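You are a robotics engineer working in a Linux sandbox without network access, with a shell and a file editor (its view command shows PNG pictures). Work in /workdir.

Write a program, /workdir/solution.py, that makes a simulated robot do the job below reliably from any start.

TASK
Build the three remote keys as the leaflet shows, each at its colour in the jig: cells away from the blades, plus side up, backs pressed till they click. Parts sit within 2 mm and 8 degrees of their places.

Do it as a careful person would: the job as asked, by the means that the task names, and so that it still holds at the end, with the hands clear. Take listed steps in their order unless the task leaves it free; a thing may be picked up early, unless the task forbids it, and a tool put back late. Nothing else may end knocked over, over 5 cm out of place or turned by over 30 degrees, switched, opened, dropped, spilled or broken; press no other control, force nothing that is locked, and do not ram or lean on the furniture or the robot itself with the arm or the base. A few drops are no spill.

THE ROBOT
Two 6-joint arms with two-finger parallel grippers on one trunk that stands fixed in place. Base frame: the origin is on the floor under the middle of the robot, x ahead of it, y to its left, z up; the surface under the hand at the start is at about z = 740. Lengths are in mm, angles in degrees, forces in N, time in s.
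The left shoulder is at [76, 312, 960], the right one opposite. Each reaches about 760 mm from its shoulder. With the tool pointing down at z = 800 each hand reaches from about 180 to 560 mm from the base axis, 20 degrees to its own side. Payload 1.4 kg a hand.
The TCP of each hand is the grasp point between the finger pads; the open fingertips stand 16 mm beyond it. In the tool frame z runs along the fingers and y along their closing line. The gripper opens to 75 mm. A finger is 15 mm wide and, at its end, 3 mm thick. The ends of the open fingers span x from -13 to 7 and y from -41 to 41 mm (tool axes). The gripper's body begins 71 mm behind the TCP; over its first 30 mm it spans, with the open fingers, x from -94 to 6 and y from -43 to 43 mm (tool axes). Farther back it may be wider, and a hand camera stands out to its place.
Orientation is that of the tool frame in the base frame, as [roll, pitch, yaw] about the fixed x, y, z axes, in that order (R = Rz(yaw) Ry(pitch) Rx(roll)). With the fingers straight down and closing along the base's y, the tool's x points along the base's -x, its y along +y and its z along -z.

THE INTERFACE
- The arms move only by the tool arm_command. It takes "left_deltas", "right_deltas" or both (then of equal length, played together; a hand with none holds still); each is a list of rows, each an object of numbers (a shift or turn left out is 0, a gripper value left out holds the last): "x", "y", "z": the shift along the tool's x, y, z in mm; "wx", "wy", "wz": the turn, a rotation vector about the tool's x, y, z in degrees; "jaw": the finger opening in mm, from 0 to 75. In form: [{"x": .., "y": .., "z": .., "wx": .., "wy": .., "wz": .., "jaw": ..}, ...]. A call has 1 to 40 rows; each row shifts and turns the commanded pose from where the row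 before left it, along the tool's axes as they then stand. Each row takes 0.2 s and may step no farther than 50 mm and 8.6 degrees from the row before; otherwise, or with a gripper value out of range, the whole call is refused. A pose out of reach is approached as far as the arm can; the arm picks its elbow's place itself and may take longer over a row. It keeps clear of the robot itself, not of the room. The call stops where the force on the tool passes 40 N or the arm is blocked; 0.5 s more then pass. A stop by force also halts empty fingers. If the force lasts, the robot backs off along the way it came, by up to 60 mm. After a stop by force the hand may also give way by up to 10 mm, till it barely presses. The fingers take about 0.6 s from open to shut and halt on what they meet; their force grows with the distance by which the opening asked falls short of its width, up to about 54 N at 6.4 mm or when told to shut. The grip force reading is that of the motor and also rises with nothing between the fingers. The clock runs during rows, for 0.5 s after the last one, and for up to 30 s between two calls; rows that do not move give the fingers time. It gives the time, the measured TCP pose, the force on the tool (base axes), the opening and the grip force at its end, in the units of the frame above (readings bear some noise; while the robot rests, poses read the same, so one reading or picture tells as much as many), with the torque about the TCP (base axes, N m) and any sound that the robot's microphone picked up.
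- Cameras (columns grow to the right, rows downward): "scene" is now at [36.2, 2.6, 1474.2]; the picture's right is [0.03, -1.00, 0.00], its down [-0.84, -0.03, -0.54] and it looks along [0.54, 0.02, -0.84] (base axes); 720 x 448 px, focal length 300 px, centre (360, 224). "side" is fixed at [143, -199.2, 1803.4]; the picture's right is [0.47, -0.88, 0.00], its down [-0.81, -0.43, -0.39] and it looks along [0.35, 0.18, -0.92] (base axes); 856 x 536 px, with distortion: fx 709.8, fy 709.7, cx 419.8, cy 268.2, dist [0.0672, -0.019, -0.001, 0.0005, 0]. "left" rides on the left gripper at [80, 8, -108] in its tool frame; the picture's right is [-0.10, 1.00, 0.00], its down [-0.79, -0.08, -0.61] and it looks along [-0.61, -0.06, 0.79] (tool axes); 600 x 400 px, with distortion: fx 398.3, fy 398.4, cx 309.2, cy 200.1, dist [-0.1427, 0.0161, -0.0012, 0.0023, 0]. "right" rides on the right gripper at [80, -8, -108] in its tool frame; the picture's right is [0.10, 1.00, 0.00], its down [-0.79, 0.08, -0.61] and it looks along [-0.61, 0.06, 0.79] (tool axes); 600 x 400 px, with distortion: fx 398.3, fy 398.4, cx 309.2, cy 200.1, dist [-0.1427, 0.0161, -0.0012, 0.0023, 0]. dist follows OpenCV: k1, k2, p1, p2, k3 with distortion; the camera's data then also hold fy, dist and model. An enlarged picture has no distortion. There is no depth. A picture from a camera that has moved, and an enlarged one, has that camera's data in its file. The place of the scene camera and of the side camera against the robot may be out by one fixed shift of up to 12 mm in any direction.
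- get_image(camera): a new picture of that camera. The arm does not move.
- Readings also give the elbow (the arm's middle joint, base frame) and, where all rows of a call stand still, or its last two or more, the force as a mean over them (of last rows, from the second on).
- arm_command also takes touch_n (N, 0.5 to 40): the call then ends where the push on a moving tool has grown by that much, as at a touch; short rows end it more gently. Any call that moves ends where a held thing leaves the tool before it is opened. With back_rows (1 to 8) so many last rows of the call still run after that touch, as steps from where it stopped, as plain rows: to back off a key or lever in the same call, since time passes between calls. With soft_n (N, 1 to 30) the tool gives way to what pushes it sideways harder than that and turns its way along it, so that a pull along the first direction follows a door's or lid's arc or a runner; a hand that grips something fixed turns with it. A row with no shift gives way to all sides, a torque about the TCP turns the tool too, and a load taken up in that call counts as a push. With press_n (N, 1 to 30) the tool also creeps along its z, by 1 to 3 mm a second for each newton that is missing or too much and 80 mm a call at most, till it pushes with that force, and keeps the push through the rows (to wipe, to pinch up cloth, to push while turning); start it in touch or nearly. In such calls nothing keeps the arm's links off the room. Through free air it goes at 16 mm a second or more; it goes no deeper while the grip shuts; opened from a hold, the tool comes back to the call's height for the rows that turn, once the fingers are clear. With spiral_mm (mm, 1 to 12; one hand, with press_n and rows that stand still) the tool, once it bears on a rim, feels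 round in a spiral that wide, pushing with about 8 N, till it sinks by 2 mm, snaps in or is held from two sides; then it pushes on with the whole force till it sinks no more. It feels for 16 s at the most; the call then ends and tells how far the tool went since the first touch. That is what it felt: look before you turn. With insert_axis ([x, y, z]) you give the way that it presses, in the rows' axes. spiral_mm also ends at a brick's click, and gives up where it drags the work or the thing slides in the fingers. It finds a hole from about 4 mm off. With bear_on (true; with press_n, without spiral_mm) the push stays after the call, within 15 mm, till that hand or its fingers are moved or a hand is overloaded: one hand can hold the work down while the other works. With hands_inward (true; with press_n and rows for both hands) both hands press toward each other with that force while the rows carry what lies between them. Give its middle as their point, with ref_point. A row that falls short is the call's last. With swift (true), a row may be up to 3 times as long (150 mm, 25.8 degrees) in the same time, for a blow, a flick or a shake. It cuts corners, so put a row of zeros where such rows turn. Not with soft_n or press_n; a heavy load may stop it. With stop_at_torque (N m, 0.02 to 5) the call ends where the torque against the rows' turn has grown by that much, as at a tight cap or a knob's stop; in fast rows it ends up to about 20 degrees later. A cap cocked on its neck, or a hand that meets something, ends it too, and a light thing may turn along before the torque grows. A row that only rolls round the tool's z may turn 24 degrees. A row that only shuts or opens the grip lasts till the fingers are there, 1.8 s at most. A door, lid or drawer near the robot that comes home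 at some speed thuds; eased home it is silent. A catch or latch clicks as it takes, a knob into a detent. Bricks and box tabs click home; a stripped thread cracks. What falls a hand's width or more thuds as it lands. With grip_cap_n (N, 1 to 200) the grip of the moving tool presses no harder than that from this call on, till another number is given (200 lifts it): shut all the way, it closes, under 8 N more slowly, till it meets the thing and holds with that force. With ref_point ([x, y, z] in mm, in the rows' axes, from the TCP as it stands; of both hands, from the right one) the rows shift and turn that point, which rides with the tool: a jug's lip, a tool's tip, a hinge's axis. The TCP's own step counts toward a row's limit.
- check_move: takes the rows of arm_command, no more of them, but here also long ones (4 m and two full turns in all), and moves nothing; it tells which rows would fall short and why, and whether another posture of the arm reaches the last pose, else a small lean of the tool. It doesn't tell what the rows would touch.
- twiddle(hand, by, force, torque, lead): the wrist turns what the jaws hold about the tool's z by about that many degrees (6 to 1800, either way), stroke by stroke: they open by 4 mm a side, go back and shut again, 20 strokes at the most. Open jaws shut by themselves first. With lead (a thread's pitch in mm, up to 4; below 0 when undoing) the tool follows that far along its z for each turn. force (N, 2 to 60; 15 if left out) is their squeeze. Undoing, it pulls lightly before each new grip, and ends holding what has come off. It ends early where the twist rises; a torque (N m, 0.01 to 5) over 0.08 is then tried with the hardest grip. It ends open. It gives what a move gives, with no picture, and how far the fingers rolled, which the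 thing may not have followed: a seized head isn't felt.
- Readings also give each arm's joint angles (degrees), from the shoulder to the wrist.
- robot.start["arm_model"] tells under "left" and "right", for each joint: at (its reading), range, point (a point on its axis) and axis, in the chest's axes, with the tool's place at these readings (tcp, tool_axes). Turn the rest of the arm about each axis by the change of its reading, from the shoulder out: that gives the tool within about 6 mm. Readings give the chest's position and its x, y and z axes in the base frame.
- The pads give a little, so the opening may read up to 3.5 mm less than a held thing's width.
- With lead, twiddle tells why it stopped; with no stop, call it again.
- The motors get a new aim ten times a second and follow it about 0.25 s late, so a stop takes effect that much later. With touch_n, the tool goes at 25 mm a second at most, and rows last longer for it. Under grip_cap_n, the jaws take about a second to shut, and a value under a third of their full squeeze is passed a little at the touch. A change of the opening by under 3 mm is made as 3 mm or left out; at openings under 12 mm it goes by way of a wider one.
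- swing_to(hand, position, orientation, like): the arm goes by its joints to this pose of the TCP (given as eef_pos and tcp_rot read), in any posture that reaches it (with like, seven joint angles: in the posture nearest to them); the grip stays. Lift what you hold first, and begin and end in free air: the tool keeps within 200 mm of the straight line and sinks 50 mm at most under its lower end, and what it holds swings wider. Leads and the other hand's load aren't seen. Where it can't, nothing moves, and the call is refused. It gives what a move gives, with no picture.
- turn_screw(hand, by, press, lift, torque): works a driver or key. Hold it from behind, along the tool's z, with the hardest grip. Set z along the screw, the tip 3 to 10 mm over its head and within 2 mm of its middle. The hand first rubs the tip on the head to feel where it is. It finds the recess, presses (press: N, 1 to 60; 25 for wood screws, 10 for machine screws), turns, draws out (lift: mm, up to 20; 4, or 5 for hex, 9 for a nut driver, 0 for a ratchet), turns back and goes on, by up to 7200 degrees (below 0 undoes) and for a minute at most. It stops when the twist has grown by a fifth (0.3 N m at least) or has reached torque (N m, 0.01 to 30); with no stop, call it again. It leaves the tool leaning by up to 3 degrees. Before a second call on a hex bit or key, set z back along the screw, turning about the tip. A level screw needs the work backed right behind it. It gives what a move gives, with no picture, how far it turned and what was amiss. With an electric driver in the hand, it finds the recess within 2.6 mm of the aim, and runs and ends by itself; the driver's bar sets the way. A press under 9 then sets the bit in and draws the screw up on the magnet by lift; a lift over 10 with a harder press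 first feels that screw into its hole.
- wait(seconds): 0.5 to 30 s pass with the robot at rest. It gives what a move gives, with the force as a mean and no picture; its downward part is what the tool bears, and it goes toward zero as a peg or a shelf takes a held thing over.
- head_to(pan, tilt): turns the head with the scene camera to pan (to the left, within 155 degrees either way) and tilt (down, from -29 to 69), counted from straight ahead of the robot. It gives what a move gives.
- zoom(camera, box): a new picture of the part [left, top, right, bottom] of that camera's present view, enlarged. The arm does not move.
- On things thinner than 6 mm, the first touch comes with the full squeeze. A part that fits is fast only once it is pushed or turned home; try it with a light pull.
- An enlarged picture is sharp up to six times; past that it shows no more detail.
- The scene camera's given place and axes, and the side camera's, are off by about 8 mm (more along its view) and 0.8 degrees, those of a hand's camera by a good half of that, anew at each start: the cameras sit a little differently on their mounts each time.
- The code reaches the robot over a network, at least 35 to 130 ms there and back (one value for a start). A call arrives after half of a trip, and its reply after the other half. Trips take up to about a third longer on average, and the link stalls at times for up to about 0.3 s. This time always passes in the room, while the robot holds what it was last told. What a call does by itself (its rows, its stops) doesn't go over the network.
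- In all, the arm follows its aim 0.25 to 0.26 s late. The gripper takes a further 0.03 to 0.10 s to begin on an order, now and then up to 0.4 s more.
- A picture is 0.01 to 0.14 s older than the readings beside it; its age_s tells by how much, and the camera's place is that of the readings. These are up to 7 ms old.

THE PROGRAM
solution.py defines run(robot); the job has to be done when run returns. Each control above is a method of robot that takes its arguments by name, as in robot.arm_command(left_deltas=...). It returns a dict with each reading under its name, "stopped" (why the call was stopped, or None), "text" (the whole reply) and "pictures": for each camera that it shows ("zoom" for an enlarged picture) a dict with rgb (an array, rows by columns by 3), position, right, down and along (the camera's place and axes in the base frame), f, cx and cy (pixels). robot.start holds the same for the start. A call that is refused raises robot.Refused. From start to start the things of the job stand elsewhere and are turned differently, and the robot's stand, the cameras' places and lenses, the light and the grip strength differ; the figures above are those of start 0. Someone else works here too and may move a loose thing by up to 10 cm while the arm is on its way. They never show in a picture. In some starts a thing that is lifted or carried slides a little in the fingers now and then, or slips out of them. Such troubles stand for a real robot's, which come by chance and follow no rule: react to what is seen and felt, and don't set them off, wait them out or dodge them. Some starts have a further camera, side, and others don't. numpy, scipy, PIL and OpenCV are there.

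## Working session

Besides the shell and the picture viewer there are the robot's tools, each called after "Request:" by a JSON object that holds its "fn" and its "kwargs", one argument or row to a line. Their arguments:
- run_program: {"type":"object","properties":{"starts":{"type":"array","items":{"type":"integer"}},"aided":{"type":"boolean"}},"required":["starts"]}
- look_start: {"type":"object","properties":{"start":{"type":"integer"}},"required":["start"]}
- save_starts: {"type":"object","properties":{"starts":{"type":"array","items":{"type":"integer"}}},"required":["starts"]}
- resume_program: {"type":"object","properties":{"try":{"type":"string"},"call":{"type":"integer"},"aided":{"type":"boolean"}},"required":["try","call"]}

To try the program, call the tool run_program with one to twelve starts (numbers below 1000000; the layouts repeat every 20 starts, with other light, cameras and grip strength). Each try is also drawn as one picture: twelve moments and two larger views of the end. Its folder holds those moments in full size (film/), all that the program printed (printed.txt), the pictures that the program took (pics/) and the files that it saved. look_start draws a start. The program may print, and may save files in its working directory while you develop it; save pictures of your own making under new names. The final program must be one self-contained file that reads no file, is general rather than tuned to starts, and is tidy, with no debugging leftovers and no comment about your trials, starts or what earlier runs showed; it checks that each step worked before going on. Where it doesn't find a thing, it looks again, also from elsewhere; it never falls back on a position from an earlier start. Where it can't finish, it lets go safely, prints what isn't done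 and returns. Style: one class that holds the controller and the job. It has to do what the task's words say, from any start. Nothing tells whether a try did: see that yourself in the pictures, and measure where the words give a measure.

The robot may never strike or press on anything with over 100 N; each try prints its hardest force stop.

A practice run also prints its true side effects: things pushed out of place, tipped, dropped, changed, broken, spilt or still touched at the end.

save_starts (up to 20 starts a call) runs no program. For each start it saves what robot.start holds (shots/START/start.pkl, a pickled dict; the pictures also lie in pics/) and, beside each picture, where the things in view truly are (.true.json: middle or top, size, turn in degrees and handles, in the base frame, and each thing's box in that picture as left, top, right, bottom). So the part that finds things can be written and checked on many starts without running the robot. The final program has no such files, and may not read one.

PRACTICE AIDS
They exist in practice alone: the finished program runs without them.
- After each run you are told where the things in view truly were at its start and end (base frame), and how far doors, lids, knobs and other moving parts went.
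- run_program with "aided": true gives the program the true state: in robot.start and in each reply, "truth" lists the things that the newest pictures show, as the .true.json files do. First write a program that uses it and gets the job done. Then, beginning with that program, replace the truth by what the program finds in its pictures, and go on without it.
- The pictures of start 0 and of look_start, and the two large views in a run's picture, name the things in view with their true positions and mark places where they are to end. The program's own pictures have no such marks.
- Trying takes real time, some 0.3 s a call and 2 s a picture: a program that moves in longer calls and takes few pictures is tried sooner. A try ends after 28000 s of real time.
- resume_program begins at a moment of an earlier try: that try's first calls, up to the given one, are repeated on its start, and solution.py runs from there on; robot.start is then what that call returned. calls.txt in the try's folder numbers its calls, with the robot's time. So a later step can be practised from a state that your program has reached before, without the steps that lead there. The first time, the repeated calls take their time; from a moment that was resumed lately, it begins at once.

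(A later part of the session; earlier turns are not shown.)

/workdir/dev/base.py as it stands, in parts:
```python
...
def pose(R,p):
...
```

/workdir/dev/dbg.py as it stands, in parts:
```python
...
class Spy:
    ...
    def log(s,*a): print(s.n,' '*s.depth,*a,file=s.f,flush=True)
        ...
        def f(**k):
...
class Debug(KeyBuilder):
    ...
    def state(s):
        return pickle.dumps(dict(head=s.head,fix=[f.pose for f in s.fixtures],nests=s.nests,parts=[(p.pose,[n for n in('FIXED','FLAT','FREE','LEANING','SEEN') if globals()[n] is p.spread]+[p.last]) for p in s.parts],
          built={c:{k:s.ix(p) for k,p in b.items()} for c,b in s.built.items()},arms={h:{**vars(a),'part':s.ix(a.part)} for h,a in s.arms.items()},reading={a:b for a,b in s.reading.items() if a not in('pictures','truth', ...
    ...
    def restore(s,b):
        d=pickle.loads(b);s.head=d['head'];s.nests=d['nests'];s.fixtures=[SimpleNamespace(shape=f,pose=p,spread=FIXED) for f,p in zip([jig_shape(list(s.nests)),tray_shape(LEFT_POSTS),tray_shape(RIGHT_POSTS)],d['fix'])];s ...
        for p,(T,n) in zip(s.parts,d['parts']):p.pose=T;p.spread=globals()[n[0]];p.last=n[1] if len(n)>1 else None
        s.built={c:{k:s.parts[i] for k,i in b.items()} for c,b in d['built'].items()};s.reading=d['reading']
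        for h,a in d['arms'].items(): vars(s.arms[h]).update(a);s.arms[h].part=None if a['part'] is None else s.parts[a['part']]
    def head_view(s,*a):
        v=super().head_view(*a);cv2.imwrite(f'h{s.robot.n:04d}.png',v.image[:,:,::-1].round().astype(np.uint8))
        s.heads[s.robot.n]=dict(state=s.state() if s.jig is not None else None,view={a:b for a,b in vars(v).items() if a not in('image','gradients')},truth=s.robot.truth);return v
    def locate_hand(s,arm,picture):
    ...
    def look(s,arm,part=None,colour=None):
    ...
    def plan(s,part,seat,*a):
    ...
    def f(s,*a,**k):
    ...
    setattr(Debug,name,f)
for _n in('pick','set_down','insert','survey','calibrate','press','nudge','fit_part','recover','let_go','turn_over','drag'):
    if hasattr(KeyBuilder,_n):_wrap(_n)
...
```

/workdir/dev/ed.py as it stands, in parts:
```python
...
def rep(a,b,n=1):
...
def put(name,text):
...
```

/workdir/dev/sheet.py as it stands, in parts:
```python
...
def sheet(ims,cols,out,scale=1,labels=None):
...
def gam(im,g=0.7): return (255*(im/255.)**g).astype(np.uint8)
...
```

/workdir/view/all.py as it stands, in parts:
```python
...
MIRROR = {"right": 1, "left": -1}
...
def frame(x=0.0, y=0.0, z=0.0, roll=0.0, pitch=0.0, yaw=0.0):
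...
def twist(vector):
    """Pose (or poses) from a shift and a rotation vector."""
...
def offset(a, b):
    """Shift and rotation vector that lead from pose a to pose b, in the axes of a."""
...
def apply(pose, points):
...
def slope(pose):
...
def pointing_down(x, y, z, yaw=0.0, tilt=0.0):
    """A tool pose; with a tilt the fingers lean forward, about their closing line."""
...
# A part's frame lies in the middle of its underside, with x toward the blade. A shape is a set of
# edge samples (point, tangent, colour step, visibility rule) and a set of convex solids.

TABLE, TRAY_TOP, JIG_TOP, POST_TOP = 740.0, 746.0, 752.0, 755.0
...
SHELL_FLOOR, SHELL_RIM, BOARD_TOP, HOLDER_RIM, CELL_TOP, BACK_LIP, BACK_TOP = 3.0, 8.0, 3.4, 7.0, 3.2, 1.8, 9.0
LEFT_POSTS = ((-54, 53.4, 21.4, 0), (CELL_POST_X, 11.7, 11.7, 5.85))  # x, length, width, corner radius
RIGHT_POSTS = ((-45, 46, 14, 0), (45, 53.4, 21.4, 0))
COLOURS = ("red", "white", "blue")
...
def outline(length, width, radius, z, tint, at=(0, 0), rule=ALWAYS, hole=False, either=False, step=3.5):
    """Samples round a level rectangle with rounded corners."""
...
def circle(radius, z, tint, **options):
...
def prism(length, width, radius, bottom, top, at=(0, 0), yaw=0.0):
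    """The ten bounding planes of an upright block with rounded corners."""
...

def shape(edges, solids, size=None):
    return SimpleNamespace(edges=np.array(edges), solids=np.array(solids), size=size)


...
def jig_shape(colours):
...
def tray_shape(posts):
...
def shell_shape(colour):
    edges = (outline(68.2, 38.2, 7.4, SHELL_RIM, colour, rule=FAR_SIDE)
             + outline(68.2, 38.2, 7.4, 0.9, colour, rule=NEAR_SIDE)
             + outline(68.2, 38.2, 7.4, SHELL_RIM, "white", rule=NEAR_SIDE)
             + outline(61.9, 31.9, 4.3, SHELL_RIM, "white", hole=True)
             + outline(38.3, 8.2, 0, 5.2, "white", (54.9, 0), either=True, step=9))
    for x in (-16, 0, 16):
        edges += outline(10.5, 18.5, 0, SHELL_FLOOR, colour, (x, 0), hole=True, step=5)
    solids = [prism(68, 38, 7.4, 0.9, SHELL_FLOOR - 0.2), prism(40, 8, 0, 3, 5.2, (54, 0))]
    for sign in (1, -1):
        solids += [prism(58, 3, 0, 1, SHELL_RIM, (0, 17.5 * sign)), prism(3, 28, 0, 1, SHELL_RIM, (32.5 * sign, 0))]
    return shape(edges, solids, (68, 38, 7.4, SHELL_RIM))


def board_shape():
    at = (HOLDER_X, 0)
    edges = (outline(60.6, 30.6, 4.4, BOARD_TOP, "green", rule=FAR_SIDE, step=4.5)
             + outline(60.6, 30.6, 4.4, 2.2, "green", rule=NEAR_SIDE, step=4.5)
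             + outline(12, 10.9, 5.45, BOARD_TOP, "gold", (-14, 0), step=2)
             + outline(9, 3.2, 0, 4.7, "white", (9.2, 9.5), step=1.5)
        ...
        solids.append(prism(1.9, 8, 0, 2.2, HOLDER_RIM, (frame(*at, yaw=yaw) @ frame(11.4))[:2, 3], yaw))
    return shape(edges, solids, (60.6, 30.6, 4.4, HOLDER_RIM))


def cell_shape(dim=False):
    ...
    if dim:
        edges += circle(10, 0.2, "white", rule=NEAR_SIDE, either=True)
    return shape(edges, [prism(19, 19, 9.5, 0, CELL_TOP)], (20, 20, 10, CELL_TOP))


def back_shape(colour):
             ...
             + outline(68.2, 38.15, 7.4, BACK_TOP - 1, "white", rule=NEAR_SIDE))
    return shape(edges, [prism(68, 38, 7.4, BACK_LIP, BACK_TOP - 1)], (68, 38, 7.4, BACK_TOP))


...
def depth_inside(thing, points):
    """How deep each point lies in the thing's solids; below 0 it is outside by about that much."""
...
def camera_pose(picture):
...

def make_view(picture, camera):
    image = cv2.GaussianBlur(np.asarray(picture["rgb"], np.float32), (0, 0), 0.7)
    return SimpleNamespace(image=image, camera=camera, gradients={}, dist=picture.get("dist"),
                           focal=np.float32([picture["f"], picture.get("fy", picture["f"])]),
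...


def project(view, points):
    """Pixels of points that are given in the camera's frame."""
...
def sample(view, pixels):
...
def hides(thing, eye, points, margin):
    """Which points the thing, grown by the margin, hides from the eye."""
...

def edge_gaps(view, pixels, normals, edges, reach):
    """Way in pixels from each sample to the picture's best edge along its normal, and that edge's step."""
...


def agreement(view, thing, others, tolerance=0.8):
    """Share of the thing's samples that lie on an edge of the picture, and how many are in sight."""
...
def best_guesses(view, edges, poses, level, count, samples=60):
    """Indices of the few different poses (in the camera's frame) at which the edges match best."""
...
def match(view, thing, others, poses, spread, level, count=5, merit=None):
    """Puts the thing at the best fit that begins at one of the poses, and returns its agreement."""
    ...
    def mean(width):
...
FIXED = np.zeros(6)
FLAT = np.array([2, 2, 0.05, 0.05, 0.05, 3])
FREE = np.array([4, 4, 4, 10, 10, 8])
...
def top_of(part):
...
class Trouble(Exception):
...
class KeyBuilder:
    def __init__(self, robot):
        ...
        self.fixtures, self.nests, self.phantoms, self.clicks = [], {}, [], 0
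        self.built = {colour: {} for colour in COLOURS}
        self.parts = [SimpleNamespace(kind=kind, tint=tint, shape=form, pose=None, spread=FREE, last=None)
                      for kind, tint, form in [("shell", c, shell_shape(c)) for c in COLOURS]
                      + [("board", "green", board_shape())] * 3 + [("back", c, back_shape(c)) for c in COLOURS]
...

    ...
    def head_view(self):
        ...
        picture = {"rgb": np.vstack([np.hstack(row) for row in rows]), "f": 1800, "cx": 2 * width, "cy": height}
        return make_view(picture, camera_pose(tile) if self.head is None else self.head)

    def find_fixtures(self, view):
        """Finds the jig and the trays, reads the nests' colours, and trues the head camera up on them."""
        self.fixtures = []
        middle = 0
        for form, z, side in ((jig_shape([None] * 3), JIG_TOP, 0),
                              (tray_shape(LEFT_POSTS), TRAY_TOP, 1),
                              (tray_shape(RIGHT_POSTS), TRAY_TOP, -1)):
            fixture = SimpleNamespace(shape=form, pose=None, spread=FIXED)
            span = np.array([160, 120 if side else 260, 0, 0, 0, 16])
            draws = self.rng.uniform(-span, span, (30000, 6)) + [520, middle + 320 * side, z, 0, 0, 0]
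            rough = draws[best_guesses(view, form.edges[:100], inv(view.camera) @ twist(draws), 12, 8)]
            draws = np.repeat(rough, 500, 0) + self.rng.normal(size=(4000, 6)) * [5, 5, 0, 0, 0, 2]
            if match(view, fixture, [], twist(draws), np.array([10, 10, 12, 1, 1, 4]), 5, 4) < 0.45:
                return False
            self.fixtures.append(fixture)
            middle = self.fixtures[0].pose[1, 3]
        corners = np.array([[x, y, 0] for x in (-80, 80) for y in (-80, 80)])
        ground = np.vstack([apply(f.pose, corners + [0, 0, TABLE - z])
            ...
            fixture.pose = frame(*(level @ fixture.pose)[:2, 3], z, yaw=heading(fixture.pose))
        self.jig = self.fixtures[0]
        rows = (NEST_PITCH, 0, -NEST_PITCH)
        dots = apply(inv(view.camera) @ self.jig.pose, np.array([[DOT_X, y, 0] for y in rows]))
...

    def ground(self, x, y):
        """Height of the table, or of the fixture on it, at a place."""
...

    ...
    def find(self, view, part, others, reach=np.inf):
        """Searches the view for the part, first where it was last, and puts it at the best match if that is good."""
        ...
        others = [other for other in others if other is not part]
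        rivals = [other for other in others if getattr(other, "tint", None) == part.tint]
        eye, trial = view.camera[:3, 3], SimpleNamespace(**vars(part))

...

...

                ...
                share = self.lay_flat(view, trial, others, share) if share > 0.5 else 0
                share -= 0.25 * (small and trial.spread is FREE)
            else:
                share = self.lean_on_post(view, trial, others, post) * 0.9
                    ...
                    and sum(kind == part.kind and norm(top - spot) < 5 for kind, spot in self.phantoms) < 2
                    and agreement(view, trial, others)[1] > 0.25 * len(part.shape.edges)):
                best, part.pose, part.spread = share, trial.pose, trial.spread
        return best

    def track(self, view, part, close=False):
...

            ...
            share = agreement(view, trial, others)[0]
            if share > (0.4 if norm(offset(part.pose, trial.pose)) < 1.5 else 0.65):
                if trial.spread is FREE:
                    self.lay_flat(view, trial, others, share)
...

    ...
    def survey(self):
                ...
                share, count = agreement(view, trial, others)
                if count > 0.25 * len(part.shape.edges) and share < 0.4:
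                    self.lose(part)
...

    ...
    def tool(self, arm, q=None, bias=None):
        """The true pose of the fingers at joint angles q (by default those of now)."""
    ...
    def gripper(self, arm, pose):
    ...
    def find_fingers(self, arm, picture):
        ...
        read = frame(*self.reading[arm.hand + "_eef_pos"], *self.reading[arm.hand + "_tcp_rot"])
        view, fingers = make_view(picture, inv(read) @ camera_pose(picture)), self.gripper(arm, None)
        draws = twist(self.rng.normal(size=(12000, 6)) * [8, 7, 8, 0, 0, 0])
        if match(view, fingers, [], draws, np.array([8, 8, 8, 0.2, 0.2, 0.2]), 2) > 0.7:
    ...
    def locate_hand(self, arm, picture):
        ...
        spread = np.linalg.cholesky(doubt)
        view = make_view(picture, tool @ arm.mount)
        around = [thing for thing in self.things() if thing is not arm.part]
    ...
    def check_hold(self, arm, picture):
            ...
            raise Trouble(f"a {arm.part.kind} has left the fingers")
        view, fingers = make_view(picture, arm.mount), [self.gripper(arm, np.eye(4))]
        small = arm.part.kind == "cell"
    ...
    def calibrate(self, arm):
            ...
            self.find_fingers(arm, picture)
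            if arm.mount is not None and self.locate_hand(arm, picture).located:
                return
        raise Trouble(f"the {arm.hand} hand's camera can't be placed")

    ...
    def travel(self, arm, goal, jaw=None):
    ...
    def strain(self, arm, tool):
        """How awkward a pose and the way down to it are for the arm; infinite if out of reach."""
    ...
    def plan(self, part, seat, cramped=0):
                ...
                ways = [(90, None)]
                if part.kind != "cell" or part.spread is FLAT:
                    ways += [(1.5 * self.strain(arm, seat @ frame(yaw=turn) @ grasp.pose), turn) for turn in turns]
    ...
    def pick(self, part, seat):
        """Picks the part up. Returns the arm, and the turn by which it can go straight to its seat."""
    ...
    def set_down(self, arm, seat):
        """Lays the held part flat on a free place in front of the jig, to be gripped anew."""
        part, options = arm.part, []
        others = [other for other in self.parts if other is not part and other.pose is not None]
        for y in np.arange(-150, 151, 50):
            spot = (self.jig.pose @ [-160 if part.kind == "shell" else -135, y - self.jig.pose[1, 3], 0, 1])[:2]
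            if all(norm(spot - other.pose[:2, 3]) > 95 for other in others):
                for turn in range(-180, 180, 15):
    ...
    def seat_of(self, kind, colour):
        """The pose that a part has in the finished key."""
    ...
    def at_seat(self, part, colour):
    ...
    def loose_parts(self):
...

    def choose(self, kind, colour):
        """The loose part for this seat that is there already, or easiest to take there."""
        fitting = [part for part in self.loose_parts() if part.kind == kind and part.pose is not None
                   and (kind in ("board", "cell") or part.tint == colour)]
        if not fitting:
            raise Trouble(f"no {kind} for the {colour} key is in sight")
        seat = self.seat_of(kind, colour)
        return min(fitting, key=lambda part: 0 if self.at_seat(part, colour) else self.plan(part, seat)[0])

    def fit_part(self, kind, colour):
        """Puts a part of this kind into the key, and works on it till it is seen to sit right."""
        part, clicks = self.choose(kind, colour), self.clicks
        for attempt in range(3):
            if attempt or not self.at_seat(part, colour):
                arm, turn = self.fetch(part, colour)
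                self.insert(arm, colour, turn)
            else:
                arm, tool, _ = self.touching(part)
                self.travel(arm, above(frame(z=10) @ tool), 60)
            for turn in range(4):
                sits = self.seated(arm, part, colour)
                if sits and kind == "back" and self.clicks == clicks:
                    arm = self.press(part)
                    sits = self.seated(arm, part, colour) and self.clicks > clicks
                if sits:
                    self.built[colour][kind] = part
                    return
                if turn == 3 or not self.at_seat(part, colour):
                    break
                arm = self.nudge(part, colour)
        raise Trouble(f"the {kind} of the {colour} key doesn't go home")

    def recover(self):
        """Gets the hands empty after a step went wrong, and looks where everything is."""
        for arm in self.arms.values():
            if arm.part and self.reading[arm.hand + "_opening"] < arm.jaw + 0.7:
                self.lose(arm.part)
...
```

```bash
cd /workdir/dev && export OMP_NUM_THREADS=1 && python3 - <<'E'
from ed import *
rep('''def make_view(picture, camera):
    image = cv2.GaussianBlur(np.asarray(picture["rgb"], np.float32), (0, 0), 0.7)
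''','''def make_view(picture, camera, gains):
    image = cv2.GaussianBlur(np.asarray(picture["rgb"], np.float32), (0, 0), 0.7) * np.float32(gains)
''')
rep('''def edge_gaps(view''','''def colours_at(view, pose, points, others):
    """The colours of those points of a thing that are in sight."""
    points = apply(pose, np.array(points, float))
    for other in others:
        points = points[~hides(other, view.camera[:3, 3], points, 0.1)] if len(points) else points
    pixels = project(view, apply(inv(view.camera), points))
    pixels = pixels[np.all((pixels > 0) & (pixels < view.size - 1), 1)]
    return sample(view, pixels[None])[0] if len(pixels) else np.zeros((0, 3))


def has_colour(view, part, others):
    """Whether most of the part's face shows its colour; white stands for any grey."""
    red, green, blue = colours_at(view, part.pose, part.shape.face, others).T + 4
    hits = {"red": red > 1.4 * green, "blue": (blue > 1.35 * red) & (blue > 1.15 * green),
            "green": (green > 1.2 * red) & (green > 1.1 * blue),
            "white": np.max([red, green, blue], 0) < 1.25 * np.min([red, green, blue], 0)}[part.tint]
    return hits.sum() >= 0.55 * len(hits)


def edge_gaps(view''')
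rep('''def shape(edges, solids, size=None):
    return SimpleNamespace(edges=np.array(edges), solids=np.array(solids), size=size)
''','''def shape(edges, solids, size=None, face=()):
    return SimpleNamespace(edges=np.array(edges), solids=np.array(solids), size=size, face=[spot[:3] for spot in face])
''')
rep('edge samples (point, tangent, colour step, visibility rule) and a set of convex solids.','edge samples (point, tangent, colour step, visibility rule), a set of convex solids, its size (length,\n# width, corner radius, height) and some spots on its face that show its colour.')
rep('return shape(edges, solids, (68, 38, 7.4, SHELL_RIM))','return shape(edges, solids, (68, 38, 7.4, SHELL_RIM), outline(65, 35, 6, SHELL_RIM, colour))')
rep('return shape(edges, solids, (60.6, 30.6, 4.4, HOLDER_RIM))','return shape(edges, solids, (60.6, 30.6, 4.4, HOLDER_RIM), outline(21, 26, 0, BOARD_TOP, "green", (13, 0)))')
rep('return shape(edges, [prism(19, 19, 9.5, 0, CELL_TOP)], (20, 20, 10, CELL_TOP))','face = circle(7, CELL_TOP, "white") + circle(3.5, CELL_TOP, "white")\n    return shape(edges, [prism(19, 19, 9.5, 0, CELL_TOP)], (20, 20, 10, CELL_TOP), face)')
rep('return shape(edges, [prism(68, 38, 7.4, BACK_LIP, BACK_TOP - 1)], (68, 38, 7.4, BACK_TOP))','face = outline(50, 20, 0, BACK_TOP, colour)\n    return shape(edges, [prism(68, 38, 7.4, BACK_LIP, BACK_TOP - 1)], (68, 38, 7.4, BACK_TOP), face)')
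rep('''        self.built = {colour: {} for colour in COLOURS}
''','''        self.built = {colour: {} for colour in COLOURS}
        self.gains = dict.fromkeys(("scene", *MIRROR), 1.0)
''')
rep('camera_pose(tile) if self.head is None else self.head)','camera_pose(tile) if self.head is None else self.head, self.gains["scene"])')
rep('''        view, fingers = make_view(picture, inv(read) @ camera_pose(picture)), self.gripper(arm, None)
''','''        view = make_view(picture, inv(read) @ camera_pose(picture), self.gains[arm.hand])
        fingers = self.gripper(arm, None)
''')
rep('make_view(picture, tool @ arm.mount)','make_view(picture, tool @ arm.mount, self.gains[arm.hand])')
rep('make_view(picture, arm.mount)','make_view(picture, arm.mount, self.gains[arm.hand])')
rep('''            if arm.mount is not None and self.locate_hand(arm, picture).located:
                return
''','''            view = None if arm.mount is None else self.locate_hand(arm, picture)
            if view and view.located:
                self.balance(arm.hand, view, [self.gripper(arm, self.tool(arm))])
                return
''')
rep('''    def ground(self, x, y):''','''    def balance(self, camera, view, others):
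        """Sets a camera's gains so that the jig looks a middle grey."""
        spots = [(x, y, 0) for x in range(-40, 70, 15) for y in range(-100, 101, 20)]
        grey = np.median(colours_at(view, self.jig.pose, spots, others), 0)
        gains = np.clip(130, 0.8 * grey.mean(), 1.4 * grey.mean()) / grey
        view.image, view.gradients = view.image * gains, {}
        self.gains[camera] = self.gains[camera] * gains

    def ground(self, x, y):''')
rep('''        self.fixtures = []
        middle = 0
        for form, z, side in ((jig_shape([None] * 3), JIG_TOP, 0),
                              (tray_shape(LEFT_POSTS), TRAY_TOP, 1),
                              (tray_shape(RIGHT_POSTS), TRAY_TOP, -1)):
            fixture = SimpleNamespace(shape=form, pose=None, spread=FIXED)
            span = np.array([160, 120 if side else 260, 0, 0, 0, 16])
            draws = self.rng.uniform(-span, span, (30000, 6)) + [520, middle + 320 * side, z, 0, 0, 0]
            rough = draws[best_guesses(view, form.edges[:100], inv(view.camera) @ twist(draws), 12, 8)]
            draws = np.repeat(rough, 500, 0) + self.rng.normal(size=(4000, 6)) * [5, 5, 0, 0, 0, 2]
            if match(view, fixture, [], twist(draws), np.array([10, 10, 12, 1, 1, 4]), 5, 4) < 0.45:
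                return False
            self.fixtures.append(fixture)
            middle = self.fixtures[0].pose[1, 3]
''','''        jig = self.find_fixture(view, jig_shape([None] * 3), frame(520, 0, JIG_TOP), [(160, 260, 16)] * 3)
        if jig is None:
            return False
        self.fixtures = [jig] + [self.find_fixture(view, tray_shape(posts), jig.pose @ frame(25, y, TRAY_TOP - JIG_TOP),
                                                   [(15, 15, 2), (60, 60, 8), (160, 120, 16)])
                                 for posts, y in ((LEFT_POSTS, 245), (RIGHT_POSTS, -245))]
        if None in self.fixtures:
            return False
''')
rep('''    def find_fixtures(self, view):''','''    def find_fixture(self, view, form, centre, spans):
        """Searches for a fixture round a pose, within one span of x, y and yaw after the other."""
        best, found = 0.5, None
        for x, y, yaw in spans:
            if best < 0.75:
                fixture, span = SimpleNamespace(shape=form, pose=None, spread=FIXED), np.array([x, y, 0, 0, 0, yaw])
                poses = centre @ twist(self.rng.uniform(-span, span, (180 * x, 6)))
                poses = poses[best_guesses(view, form.edges[:100], inv(view.camera) @ poses, 12, 8)]
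                poses = np.resize(poses, (4000, 4, 4)) @ twist(self.rng.normal(size=(4000, 6)) * [5, 5, 0, 0, 0, 2])
                share = match(view, fixture, [], poses, np.array([10, 10, 12, 1, 1, 4]), 5, 4)
                if share > best:
                    best, found = share, fixture
        return found

    def find_fixtures(self, view):''')
rep('''        self.jig = self.fixtures[0]
        rows =''','''        self.jig = jig
        self.balance("scene", view, [])
        rows =''')
rep('''rivals = [other for other in others if getattr(other, "tint", None) == part.tint]''','''rivals = [other for other in others if hasattr(other, "kind")]''')
rep('''                    and agreement(view, trial, others)[1] > 0.25 * len(part.shape.edges)):''','''                    and agreement(view, trial, others)[1] > 0.25 * len(part.shape.edges)
                    and has_colour(view, trial, others)):''')
rep('''            if share > (0.4 if norm(offset(part.pose, trial.pose)) < 1.5 else 0.65):
''','''            stayed = norm(offset(part.pose, trial.pose)) < 1.5
            if share > (0.4 if stayed else 0.65) and (shaded or has_colour(view, trial, others)):
''')
rep('''                if count > 0.25 * len(part.shape.edges) and share < 0.4:''','''                if count > 0.25 * len(part.shape.edges) and (share < 0.4 or not has_colour(view, trial, others)):''')
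s=open('dbg.py').read()
s=s.replace("dict(head=s.head,","dict(gains=s.gains,clicks=s.clicks,head=s.head,").replace("d=pickle.loads(b);","d=pickle.loads(b);s.gains=d.get('gains',s.gains);").replace("if s.jig is not None","if s.nests")
open('dbg.py','w').write(s)
E
python3 t3.py 5 6 7 10 11 19 3 12 | cut -c1-110; python3 mk.py m1
```

```text
5 True [0.9  0.98 0.98] [480.21 -51.51  -3.37] [array([ 24.93, 244.99,   0.02]), array([  24.96, -244.85,   -0
  t 0.8 5.0 q [0.99 0.98 1.   0.92 0.92 0.92 0.99 0.98 0.99 0.96 0.9  0.88] shift [6.41 8.6 ] scale 0.9992
     cell white [-0.06  0.42 -0.39] 41 39 False
     cell white [ 0.48 -0.29 -0.08] 48 43 False
6 True [0.89 0.9  0.96] [479.57 -15.83   1.98] [array([ 24.96, 245.01,   0.03]), array([  24.95, -244.78,   -0
  t 0.8 3.8 q [0.99 0.97 1.   0.93 0.92 0.91 0.98 1.   0.99 0.94 1.   0.7 ] shift [-7.96 11.95] scale 0.9994
     cell white [-149.77 -122.89   -6.62] 60 0 False
7 True [0.9  0.93 0.7 ] [ 450.   -118.94   -4.38] [array([ 24.89, 245.09,   0.02]), array([  25.02, -244.83,  
  t 1.5 3.3 q [0.97 0.9  0.99 0.9  0.9  0.86 0.97 0.99 0.99 1.   0.99 0.99] shift [13.4  -5.37] scale 1.0005
     back white [-1.71  0.76  3.15] 9 9 False
10 True [0.9  0.98 0.98] [ 525.34 -149.48   -3.  ] [array([ 24.83, 245.  ,   0.02]), array([  24.95, -244.88, 
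  t 0.9 3.6 q [0.88 0.92 0.94 0.89 0.91 0.85 0.98 0.99 1.   0.99 0.98 1.  ] shift [-1.65 -3.04] scale 0.9995
11 True [0.92 0.97 0.82] [471.1  -16.97   1.95] [array([ 24.97, 244.95,   0.05]), array([  24.93, -244.77,   -
  t 0.8 3.5 q [0.99 0.98 0.99 0.94 0.93 0.93 0.98 0.99 0.8  0.99 0.99 0.99] shift [-2.34 11.49] scale 1.0002
     back white [-0.59  0.14  1.22] 12 12 False
19 True [0.93 0.94 0.84] [508.67   2.74   5.75] [array([ 24.87, 244.89,   0.04]), array([  25.02, -244.81,   -
  t 0.8 4.0 q [1.   0.98 0.99 0.94 0.93 0.92 0.98 1.   0.99 0.99 1.   0.88] shift [-19.16  10.19] scale 1.0003
     back white [-0.79 -0.14  1.27] 12 12 False
     cell white [ 0.36 -0.1   0.27] 56 52 False
3 True [0.9  0.96 0.74] [467.22  63.34   5.81] [array([ 24.87, 244.82,   0.03]), array([  24.97, -244.84,   -0
  t 0.8 4.4 q [1.   0.98 1.   0.92 0.94 0.91 0.99 0.99 0.94 0.99 1.   0.89] shift [ 7.04 -1.37] scale 1.0008
     back blue [-0.91  0.34  1.27] 7 7 False
12 True [0.92 0.88 0.97] [ 505.19 -124.62   -1.02] [array([ 24.87, 245.27,   0.03]), array([  24.97, -245.01, 
  t 0.8 4.8 q [0.92 0.96 1.   0.91 0.9  0.85 0.84 1.   0.99 1.   1.   0.89] shift [-0.28  3.25] scale 0.9993
```

```bash
cd /workdir/dev && export OMP_NUM_THREADS=1 && python3 - <<'E'
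from ed import *
rep('''    """Whether most of the part's face shows its colour; white stands for any grey."""
''','''    """Whether most of the part's face shows its colour. White is any grey; a steep cell mirrors any colour."""
''')
rep('return hits.sum() >= 0.55 * len(hits)','return hits.sum() >= 0.55 * len(hits) or (part.kind == "cell" and slope(part.pose) > 25)')
rep('''                share -= 0.25 * (small and trial.spread is FREE)
''','''                share -= (0.15 + slope(trial.pose) / 200) * (small and trial.spread is FREE)
''')
rep('''        others = [other for other in self.parts if other is not part and other.pose is not None]
''','''        taken = [other.last if other.pose is None else top_of(other) for other in self.parts if other is not part]
''')
rep('if all(norm(spot - other.pose[:2, 3]) > 95 for other in others):','if all(norm(spot - place[:2]) > 95 for place in taken if place is not None):')
rep('if part.kind != "cell" or part.spread is FLAT:','if seat is not None and (part.kind != "cell" or part.spread is FLAT):')
put('choose','''
    def choose(self, kind, colour):
        """The loose part for this seat that is there already, or easiest to take there."""
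        fitting = [part for part in self.loose_parts()
                   if part.kind == kind and (kind in ("board", "cell") or part.tint == colour)]
        known = [part for part in fitting if part.pose is not None] or [self.search(fitting[0])]
        seat = self.seat_of(kind, colour)
        return min(known, key=lambda part: 0 if self.at_seat(part, colour) else self.plan(part, seat)[0])

    def search(self, part):
        """Looks for a part from near by with the hands' cameras, over the whole work top."""
        places = [(fixture.pose @ [x, 0, 0, 1])[:2] for x in (60, -60, 160) for fixture in self.fixtures]
        likely = self.fixtures[1 if part.kind in ("shell", "cell") else 2].pose @ [60, 0, 0, 1]
        likely = likely[:2] if part.last is None else part.last[:2]
        for place in sorted(places + [likely], key=lambda place: norm(place - likely)):
            arm = self.arms["left" if place[1] > 0 else "right"]
            way = place - [60, -300 * MIRROR[arm.hand]]
            yaw = np.degrees(np.arctan2(way[1], way[0])) + self.rng.uniform(-40, 40)
            poses = [pointing_down(*place, JIG_TOP, yaw, tilt) @ frame(40, 0, -80) for tilt in range(0, 50, 10)]
            pose = min(poses, key=lambda pose: self.strain(arm, pose))
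            if self.strain(arm, pose) < np.inf:
                self.travel(arm, pose, 75)
                view = self.look(arm)
                if self.find(view, part, view.others):
                    return part
        raise Trouble(f"a {part.kind} is nowhere to be seen")

    def clear_way(self, part, colour):
        """Moves other loose parts off the part's seat, and from where the fingers go beside it."""
        points = np.vstack([part.shape.edges[:, :3], np.array(outline(50, 56, 0, 3, "white"))[:, :3]])
        points = np.vstack([apply(self.seat_of(part.kind, colour) @ frame(z=z), points) for z in (0, 3, 6)])
        for other in self.loose_parts():
            if other is not part and other.pose is not None and depth_inside(other, points).max() > -2.5:
                arm, _ = self.pick(other, None)
                self.set_down(arm, self.jig.pose @ frame(y=-400 * MIRROR[arm.hand]))
''')
rep('''        for attempt in range(3):
            if attempt or not self.at_seat(part, colour):
''','''        for attempt in range(3):
            if attempt or not self.at_seat(part, colour):
                self.clear_way(part, colour)
''')
E
sed -i "s/'turn_over','drag'/'turn_over','drag','search'/" dbg.py; python3 t3.py 6 | cut -c1-110; python3 mk.py m1
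```

```text
6 True [0.89 0.9  0.96] [479.57 -15.83   1.98] [array([ 24.96, 245.01,   0.03]), array([  24.95, -244.78,   -0
  t 0.9 4.1 q [0.99 0.97 1.   0.93 0.92 0.91 0.98 1.   0.99 0.94 1.   0.62] shift [-7.96 11.95] scale 0.9994
     cell white [ 210.8  -118.71  -15.4 ] 0 0 True
```

Request:
{"fn": "run_program", "kwargs": {
  "starts": [17,12,0],
  "aided": true
}}

```text
start 17: the program ran to its end; ended at 1064 s after 1023 calls; force stops 0; side effects: none; picture: runs/017_start17/film.png
truly, at the start (base frame, mm): key shell middle [500.0, 231.0, 759.0], turned -93.0 degrees; circuit board middle [493.0, -196.0, 759.0], turned -87.0 degrees; coin cell middle [580.0, 299.0, 757.0], turned -87.0 degrees; key shell middle [495.0, 168.0, 759.0], turned -89.0 degrees; circuit board middle [498.0, -258.0, 759.0], turned -86.0 degrees; coin cell middle [583.0, 235.0, 757.0], turned -87.0 degrees; key shell middle [488.0, 294.0, 759.0], turned -88.0 degrees; circuit board middle [500.0, -323.0, 759.0], turned -87.0 degrees; coin cell middle [586.0, 196.0, 748.0], turned -93.0 degrees; key back middle [591.0, -425.0, 744.0], turned -143.0 degrees; key back middle [583.0, -191.0, 754.0], turned -87.0 degrees; key back middle [586.0, -258.0, 754.0], turned -87.0 degrees
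truly, at the end (base frame, mm): key shell middle [520.0, 63.0, 756.0], turned -87.0 degrees; circuit board middle [500.0, 62.0, 759.0], turned -87.0 degrees; coin cell middle [485.0, 60.0, 760.0], turned -113.0 degrees; key shell middle [524.0, -13.0, 756.0], turned -88.0 degrees; circuit board middle [504.0, -13.0, 759.0], turned -88.0 degrees; coin cell middle [489.0, -14.0, 760.0], turned -118.0 degrees; key shell middle [527.0, -87.0, 756.0], turned -87.0 degrees; circuit board middle [507.0, -87.0, 759.0], turned -87.0 degrees; coin cell middle [492.0, -89.0, 760.0], turned -122.0 degrees; key back middle [500.0, 62.0, 763.0], turned -88.0 degrees; key back middle [583.0, -191.0, 754.0], turned -87.0 degrees; key back middle [586.0, -258.0, 754.0], turned -87.0 degrees
a board is not where it was
a cell is not where it was
the back of the red key doesn't go home
a shell is nowhere to be seen
a shell is nowhere to be seen
{'red': [], 'white': ['shell', 'board', 'cell'], 'blue': ['shell', 'board', 'cell']} 1

start 12: the program ran to its end; ended at 1135 s after 1203 calls; force stops 0; side effects: none; picture: runs/017_start12/film.png
truly, at the start (base frame, mm): key shell middle [501.0, 129.0, 759.0], turned -87.0 degrees; circuit board middle [481.0, -302.0, 759.0], turned -91.0 degrees; coin cell middle [592.0, 184.0, 754.0], turned -85.0 degrees; key shell middle [507.0, 65.0, 759.0], turned -88.0 degrees; circuit board middle [484.0, -371.0, 759.0], turned -98.0 degrees; coin cell middle [582.0, 129.0, 748.0], turned -86.0 degrees; key shell middle [512.0, 193.0, 759.0], turned -98.0 degrees; circuit board middle [483.0, -424.0, 759.0], turned -91.0 degrees; coin cell middle [598.0, 53.0, 757.0], turned -91.0 degrees; key back middle [688.0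, -320.0, 744.0], turned 166.0 degrees; key back middle [578.0, -193.0, 756.0], turned -50.0 degrees; key back middle [570.0, -367.0, 754.0], turned -91.0 degrees
truly, at the end (base frame, mm): key shell middle [526.0, -46.0, 756.0], turned -91.0 degrees; circuit board middle [508.0, -45.0, 765.0], turned -90.0 degrees; coin cell middle [592.0, 184.0, 754.0], turned -85.0 degrees; key shell middle [524.0, -122.0, 756.0], turned -91.0 degrees; circuit board middle [373.0, -42.0, 744.0], turned -92.0 degrees; coin cell middle [582.0, 129.0, 748.0], turned -86.0 degrees; key shell middle [523.0, -197.0, 756.0], turned -91.0 degrees; circuit board middle [507.0, -40.0, 760.0], turned -91.0 degrees; coin cell middle [598.0, 53.0, 757.0], turned -91.0 degrees; key back middle [688.0, -320.0, 744.0], turned 166.0 degrees; key back middle [370.0, -144.0, 744.0], turned -91.0 degrees; key back middle [570.0, -367.0, 754.0], turned -91.0 degrees
a board is not where it was
the board of the red key doesn't go home
the board of the red key doesn't go home
the board of the red key doesn't go home
the board of the red key doesn't go home
{'red': ['shell'], 'white': ['shell'], 'blue': ['shell']} 0

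start 0: the program ran to its end; ended at 483 s after 439 calls; force stops 0; side effects: none; picture: runs/017_start0/film.png
truly, at the start (base frame, mm): key shell middle [457.0, 188.0, 759.0], turned -88.0 degrees; circuit board middle [475.0, -233.0, 759.0], turned -85.0 degrees; coin cell middle [533.0, 247.0, 748.0], turned -74.0 degrees; key shell middle [445.0, 126.0, 759.0], turned -88.0 degrees; circuit board middle [480.0, -303.0, 759.0], turned -87.0 degrees; coin cell middle [546.0, 201.0, 757.0], turned -85.0 degrees; key shell middle [439.0, 254.0, 759.0], turned -91.0 degrees; circuit board middle [487.0, -361.0, 759.0], turned -85.0 degrees; coin cell middle [547.0, 138.0, 757.0], turned -67.0 degrees; key back middle [642.0, -376.0, 748.0], turned 18.0 degrees; key back middle [625.0, -183.0, 748.0], turned -75.0 degrees; key back middle [571.0, -289.0, 754.0], turned -85.0 degrees
truly, at the end (base frame, mm): key shell middle [491.0, 25.0, 756.0], turned -85.0 degrees; circuit board middle [484.0, -126.0, 759.0], turned -85.0 degrees; coin cell middle [455.0, 21.0, 761.0], turned -119.0 degrees; key shell middle [499.0, -49.0, 756.0], turned -85.0 degrees; circuit board middle [480.0, -51.0, 759.0], turned -84.0 degrees; coin cell middle [475.0, -84.0, 754.0], turned -157.0 degrees; key shell middle [505.0, -125.0, 756.0], turned -85.0 degrees; circuit board middle [470.0, 22.0, 759.0], turned -84.0 degrees; coin cell middle [465.0, -53.0, 760.0], turned -109.0 degrees; key back middle [642.0, -376.0, 748.0], turned 18.0 degrees; key back middle [625.0, -183.0, 748.0], turned -75.0 degrees; key back middle [571.0, -289.0, 754.0], turned -85.0 degrees
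stopped in row 1 (left hand): the held thing left the tool; the commanded pose is now the measured one
a board is not where it was
a board is not where it was
a board is not where it was
stopped in row 17 (left hand): the held thing left the tool; the commanded pose is now the measured one
{'red': ['shell', 'board', 'cell'], 'white': ['shell', 'board', 'cell'], 'blue': ['shell', 'board']} 0
```

```bash
cd /workdir; cat > dev/sm <<'E'
#!/bin/bash
# compact story of a run
awk -v a=${2:-0} -v b=${3:-99999} '$1+0>=a && $1+0<=b' /workdir/runs/$1/log.txt | grep 'SEATED\|TROUBLE\|SET_DOWN\|SOUND\|NUDGE\|pressed\|FIT_PART\|SEARCH\|Error' | grep -v 'TROUBLE fit_part' | sed 's/  */ /g; s/-0\.0\b/0/g; s/\b0\.0\b/0/g; s/\b0\././g; s/SEATED? [a-z]* //; s/SET_DOWN/SD/; s/NUDGE.*/N/; s/stopped in row.*held thing.*/SLIP/; s/ is not where it was/ lost/; s/TROUBLE/!/; s/\[.stopped.*//; s/ flat / /' | tr '\n' '|' | sed 's/|\([0-9]* \)FIT_PART /\n\1/g'; echo
E
chmod +x dev/sm; dev/sm 017_start17; dev/sm 017_start12 0 620;  dev/sm 017_start0
```

```text
16 FIT_PART shell red|43 [-.7 0 0 .1 0] [-.7 0 .1] .96 .96
43 shell white|70 [-.3 .2 0 0 0] [-.3 .2 0] .97 .97
70 shell blue|84 SD left |125 [-.3 -.2 0 0 0] [-.3 -.2 0] .94 .94
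125 board red|152 [2.0 3.2 2.8 -.2 11.2] [1.7 .9 0] .24 .92|152 N
175 board red|177 [-.7 5.0 1.7 -.4 9.7] [.4 2.5 -2.0] .38 .83|177 N|192 [-.4 2.8 1.8 -.3 8.9] [.7 .8 -1.3] .44 .88|192 N|210 [.3 1.4 1.6 -.1 8.5] [1.1 -.3 -1.2] .45 .84|210 N|222 [-.7 -.5 .3 .2 .6] [-.5 -.7 .2] .84 .81
222 board white|274 [.5 1.3 -1.0 .2 .6] [-.2 .7 .4] .86 .87
274 board blue|318 [0 .6 .3 .3 .2] [.1 .4 .3] .88 .88
318 cell red|360 [.4 -.1 -.8 0 .9] [-.2 .3 0] .97 .99
360 cell white|401 [.4 -.6 -1.2 0 .6] [-.4 .3 0] .98 1.00
401 cell blue|403 ! pick a cell lost
412 cell blue|477 [.8 -1.5 .7 0 1.2] [1.2 -1.9 0] .93 .99|477 N|508 [.3 -.9 -.6 0 3.2] [-.2 -.2 0] .83 1.00
508 back red|564 [2.8 -.3 1.0 -.2 .8] [1.8 -.3 -.2] .65 .78|564 N|595 [2.1 2.5 .6 -.6 1.5] [.9 2.6 -1.4] .49 .72|595 N|626 [1.7 .6 .4 1.9 1.4] [.2 .5 1.3] .54 .75|626 N|657 [1.4 .1 .5 .7 1.5] [1.8 .3 .6] .55 .75|718 [.9 -.5 .6 -.2 1.5] [.1 -.5 -.2] .74 .79|726 SOUND heard: snap |726 pressed 13 [-5.3 3.3 8.7]|730 [3.1 -2.8 -4.1 -.1 1.8] [-.4 0 -.4] .65 .90|730 N|761 [3.7 -2.3 -4.9 0 1.5] [1.1 .8 -.8] .42 .89|761 N|792 [3.7 -2.3 -4.9 .1 1.5] [1.1 .3 -2.0] .28 .89|792 N|823 [3.8 -2.4 -5.0 0 1.3] [.5 .9 -.4] .42 .90|871 [1.3 .5 -.6 -.1 1.5] [-.3 .5 0] .78 .78|871 N|886 [1.9 -1.4 -2.2 -1.2 .9] [1.2 .1 -.5] .49 .66|886 N|917 [3.6 -2.2 -4.5 -.1 1.6] [1.1 .9 -.4] .50 .89|917 N|948 [3.7 -2.4 -5.0 0 1.5] [1.1 .9 -.5] .42 .91
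957 shell red|957 SEARCH shell0|984 ! search a shell is nowhere to be seen
994 shell red|994 SEARCH shell0|1021 ! search a shell is nowhere to be seen|
16 FIT_PART shell red|46 [-.2 .2 0 -.3 0] [-.2 .2 -.3] .96 .96
46 shell white|84 [-.7 -.3 0 0 0] [-.7 -.3 0] .98 .98
84 shell blue|100 SD right |131 SD left |178 [-.6 .1 0 .1 0] [-.6 .1 .1] .93 .94
178 board red|217 [1.3 1.3 3.4 0 9.2] [2.7 -1.0 -1.1] .36 .88|217 N
242 board red|268 [.1 -.1 5.3 .5 3.1] [1.7 -2.4 1.3] .68 .91|268 N|314 [1.3 1.0 4.5 -.4 2.7] [.7 2.0 .4] .13 .85|314 N|329 [.5 -.3 4.8 -.8 2.9] [4.2 2.6 -1.7] .64 .81|329 N|349 [1.0 5.9 5.5 3.1 3.4] [.2 -.1 2.3] .13 .80|349 N|362 [1.6 .5 4.4 3.6 5.0] [3.6 2.2 3.5] .31 .79|409 [2.7 2.7 5.2 0 3.1] [.3 .1 -1.1] .07 .81|409 N|421 [1.4 2.2 5.9 -5.1 11.4] [2.9 .3 -4.7] .14 .84|421 N
442 board red|461 SD right |
16 FIT_PART shell red|44 [-.4 -.3 0 -.1 0] [-.4 -.3 -.1] .96 .96
44 shell white|75 [-.9 .6 0 .1 0] [-.9 .6 .1] .99 .99
75 shell blue|91 SD left |97 ! set_down SLIP
106 shell blue|133 [-.2 -.4 0 .1 0] [-.2 -.4 .1] .92 .92
133 board red|166 [.6 .8 2.5 0 2.9] [1.9 -.1 -.5] .41 .86|166 N
188 board red|190 ! pick a board lost
199 board red|201 ! pick a board lost
210 board red|212 [-.7 -.1 0 .2 .2] [-.6 -.1 .2] .79 .80
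212 board white|268 [-.7 -.2 .8 .4 3.4] [0 -.6 1.7] .69 .86|268 N|281 [1.0 .4 -.7 .2 .3] [.6 .1 .3] .85 .87
281 board blue|307 [-1.5 0 1.4 0 .9] [-.6 .2 0] .85 .87
307 cell red|373 [.4 .7 2.8 0 1.0] [-.4 -.4 0] .98 1.00|373 N|385 [-.3 -.2 1.1 0 2.3] [0 -.4 0] .88 1.00
385 cell white|419 [.2 -1.0 -.5 0 2.5] [0 -.3 0] .92 1.00
419 cell blue|
```

```bash
cd /workdir && dev/lg 017_start17 125 152 'plan\|look\|jaw' | tail -8 | cut -c1-140; dev/lg 017_start12 205 217 | cut -c1-140;  dev/lg 017_start0 156 166 | cut -c1-140; cd dev; cat > ov2.py <<'E'
# ov2.py cols mode RUN expr RUN expr ...
import sys,glob,cv2
from sheet import *
cols=int(sys.argv[1]);mode=sys.argv[2];ims=[];lab=[]
for r,e in zip(sys.argv[3::2],sys.argv[4::2]):
    r=sorted(glob.glob(f'/workdir/runs/{r}*'),key=len)[0];A=sorted(int(f[-8:-4]) for f in glob.glob(r+'/o[0-9]*.jpg'))
    def B(a,b): return [n for n in A if a<=n<=b]
    for n in eval(e):
        lab.append(n)
        if mode=='z': ims.append(gam(cv2.resize(cv2.imread(f'{r}/r{n:04d}.png')[50:250,205:405],None,fx=1.75,fy=1.75,interpolation=cv2.INTER_CUBIC)));continue
        im=cv2.imread(f'{r}/o{n:04d}.jpg');ims.append(im[30:390,230:690] if mode=='o' else im[70:370,300:620] if mode=='s' else cv2.resize(im,(600,400),interpolation=cv2.INTER_AREA))
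sheet(ims,cols,'/workdir/view/a.png',1,lab)
E
python3 ov2.py 4 z 017_start17 "B(0,152)[-2:]+B(153,170)[-2:]" 017_start12 "B(0,217)[-2:]+B(218,240)[-2:]" 017_start0 "B(0,166)[-2:]+B(167,190)[-2:]"
```

```text
135 jaw 21.8 24.1 14.7
137 look r cam 0.89/1102/1 jump 1.0 0.2 held 0.67 [7.2 -7.8 -26.2 -13.2 21.1 -34.0] at [479.8 -209.0 794.1 0.6 -1.0 1.8]
139 look r cam 0.92/440/1 jump 1.2 0.3 held 0.66 [7.2 -7.8 -26.2 -13.2 21.0 -34.0] at [482.5 40.3 789.2 0 0.1 2.7]
141 look r cam 0.87/413/1 jump 0.4 0 held 0.65 [7.2 -7.9 -26.2 -13.2 21.0 -34.1] at [489.1 45.6 766.3 -0.4 0.5 2.9]
144 look r cam 0.90/402/1 jump 0.4 0.1 held 0.65 [7.2 -7.8 -26.1 -13.4 21.0 -34.1] at [492.1 48.3 761.2 -0.2 0 2.9]
147 look r cam 0.88/411/1 jump 0.4 0.1 held 0.65 [7.2 -7.8 -26.2 -13.6 21.4 -34.3] at [493.7 49.7 758.6 0.1 -0.1 2.7]
150 jaw 26.3 27.2 0.0
152 look r cam 0.87/410/1 jump 0.4 0.1 board 0.92 [494.2 51.9 757.8 10.2 -4.7 2.1]
208 servo 15 left [-0.5 0.3 -0.3 -0.1 0.1 0.1] F [0.7 -0.6 -1.3]
209 look r cam 0.83/349/1 jump 0.3 0.1 held 0.79 [5.0 14.6 -19.9 -0.1 0.1 75.1] at [505.9 -49.4 761.6 0 0.2 -1.2]
209 servo 0 left [-0.5 0 -0.4 0 0.2 0.1] F [0.7 -0.6 -1.3]
211 servo 2 left [1.4 0.6 2.2 0.4 -0.3 0.1] F [2.1 1.3 4.0]
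212 look r cam 0.87/326/1 jump 0.6 0.1 held 0.80 [5.0 14.6 -19.9 -0.2 0.2 75.1] at [508.0 -48.4 758.2 0.4 -0.3 -1.3]
214 LET_GO right 
215 jaw 26.3 26.8 0.1
217 look r cam 0.91/473/1 jump 0.3 0.1 board 0.88 [507.8 -48.0 758.4 8.4 -4.0 -1.7]
217 SEATED? board [1.3 1.3 3.4 0 9.2] flat [2.7 -1.0 -1.1] 0.36 0.88
217 NUDGE board5 red
157 servo 8 left [0.0 0 -0.7 -0.1 0 0.1] F [6.3 3.2 1.3]
158 look r cam 0.80/345/1 jump 0.3 0 held 0.71 [8.1 13.0 -19.6 -0.3 0.3 60.6] at [484.6 2.9 761.2 0 0.0 4.9]
158 servo 0 left [0.1 -0.3 -0.8 0 0.0 0.1] F [6.3 3.2 1.3]
160 servo 2 left [0.1 0.7 2.1 0.1 0 0.0] F [-5.4 -3.8 1.8]
161 look r cam 0.82/308/1 jump 0.6 0.1 held 0.79 [8.2 13.1 -19.5 -0.3 0 60.7] at [485.3 3.8 757.9 0.1 -0.4 4.9]
163 LET_GO right 
164 jaw 26.3 26.9 0.2
166 look r cam 0.85/456/1 jump 0.3 0.1 board 0.86 [485.2 4.1 757.5 -1.0 -2.8 4.7]
166 SEATED? board [0.6 0.8 2.5 0 2.9] flat [1.9 -0.1 -0.5] 0.41 0.86
166 NUDGE board5 red
```

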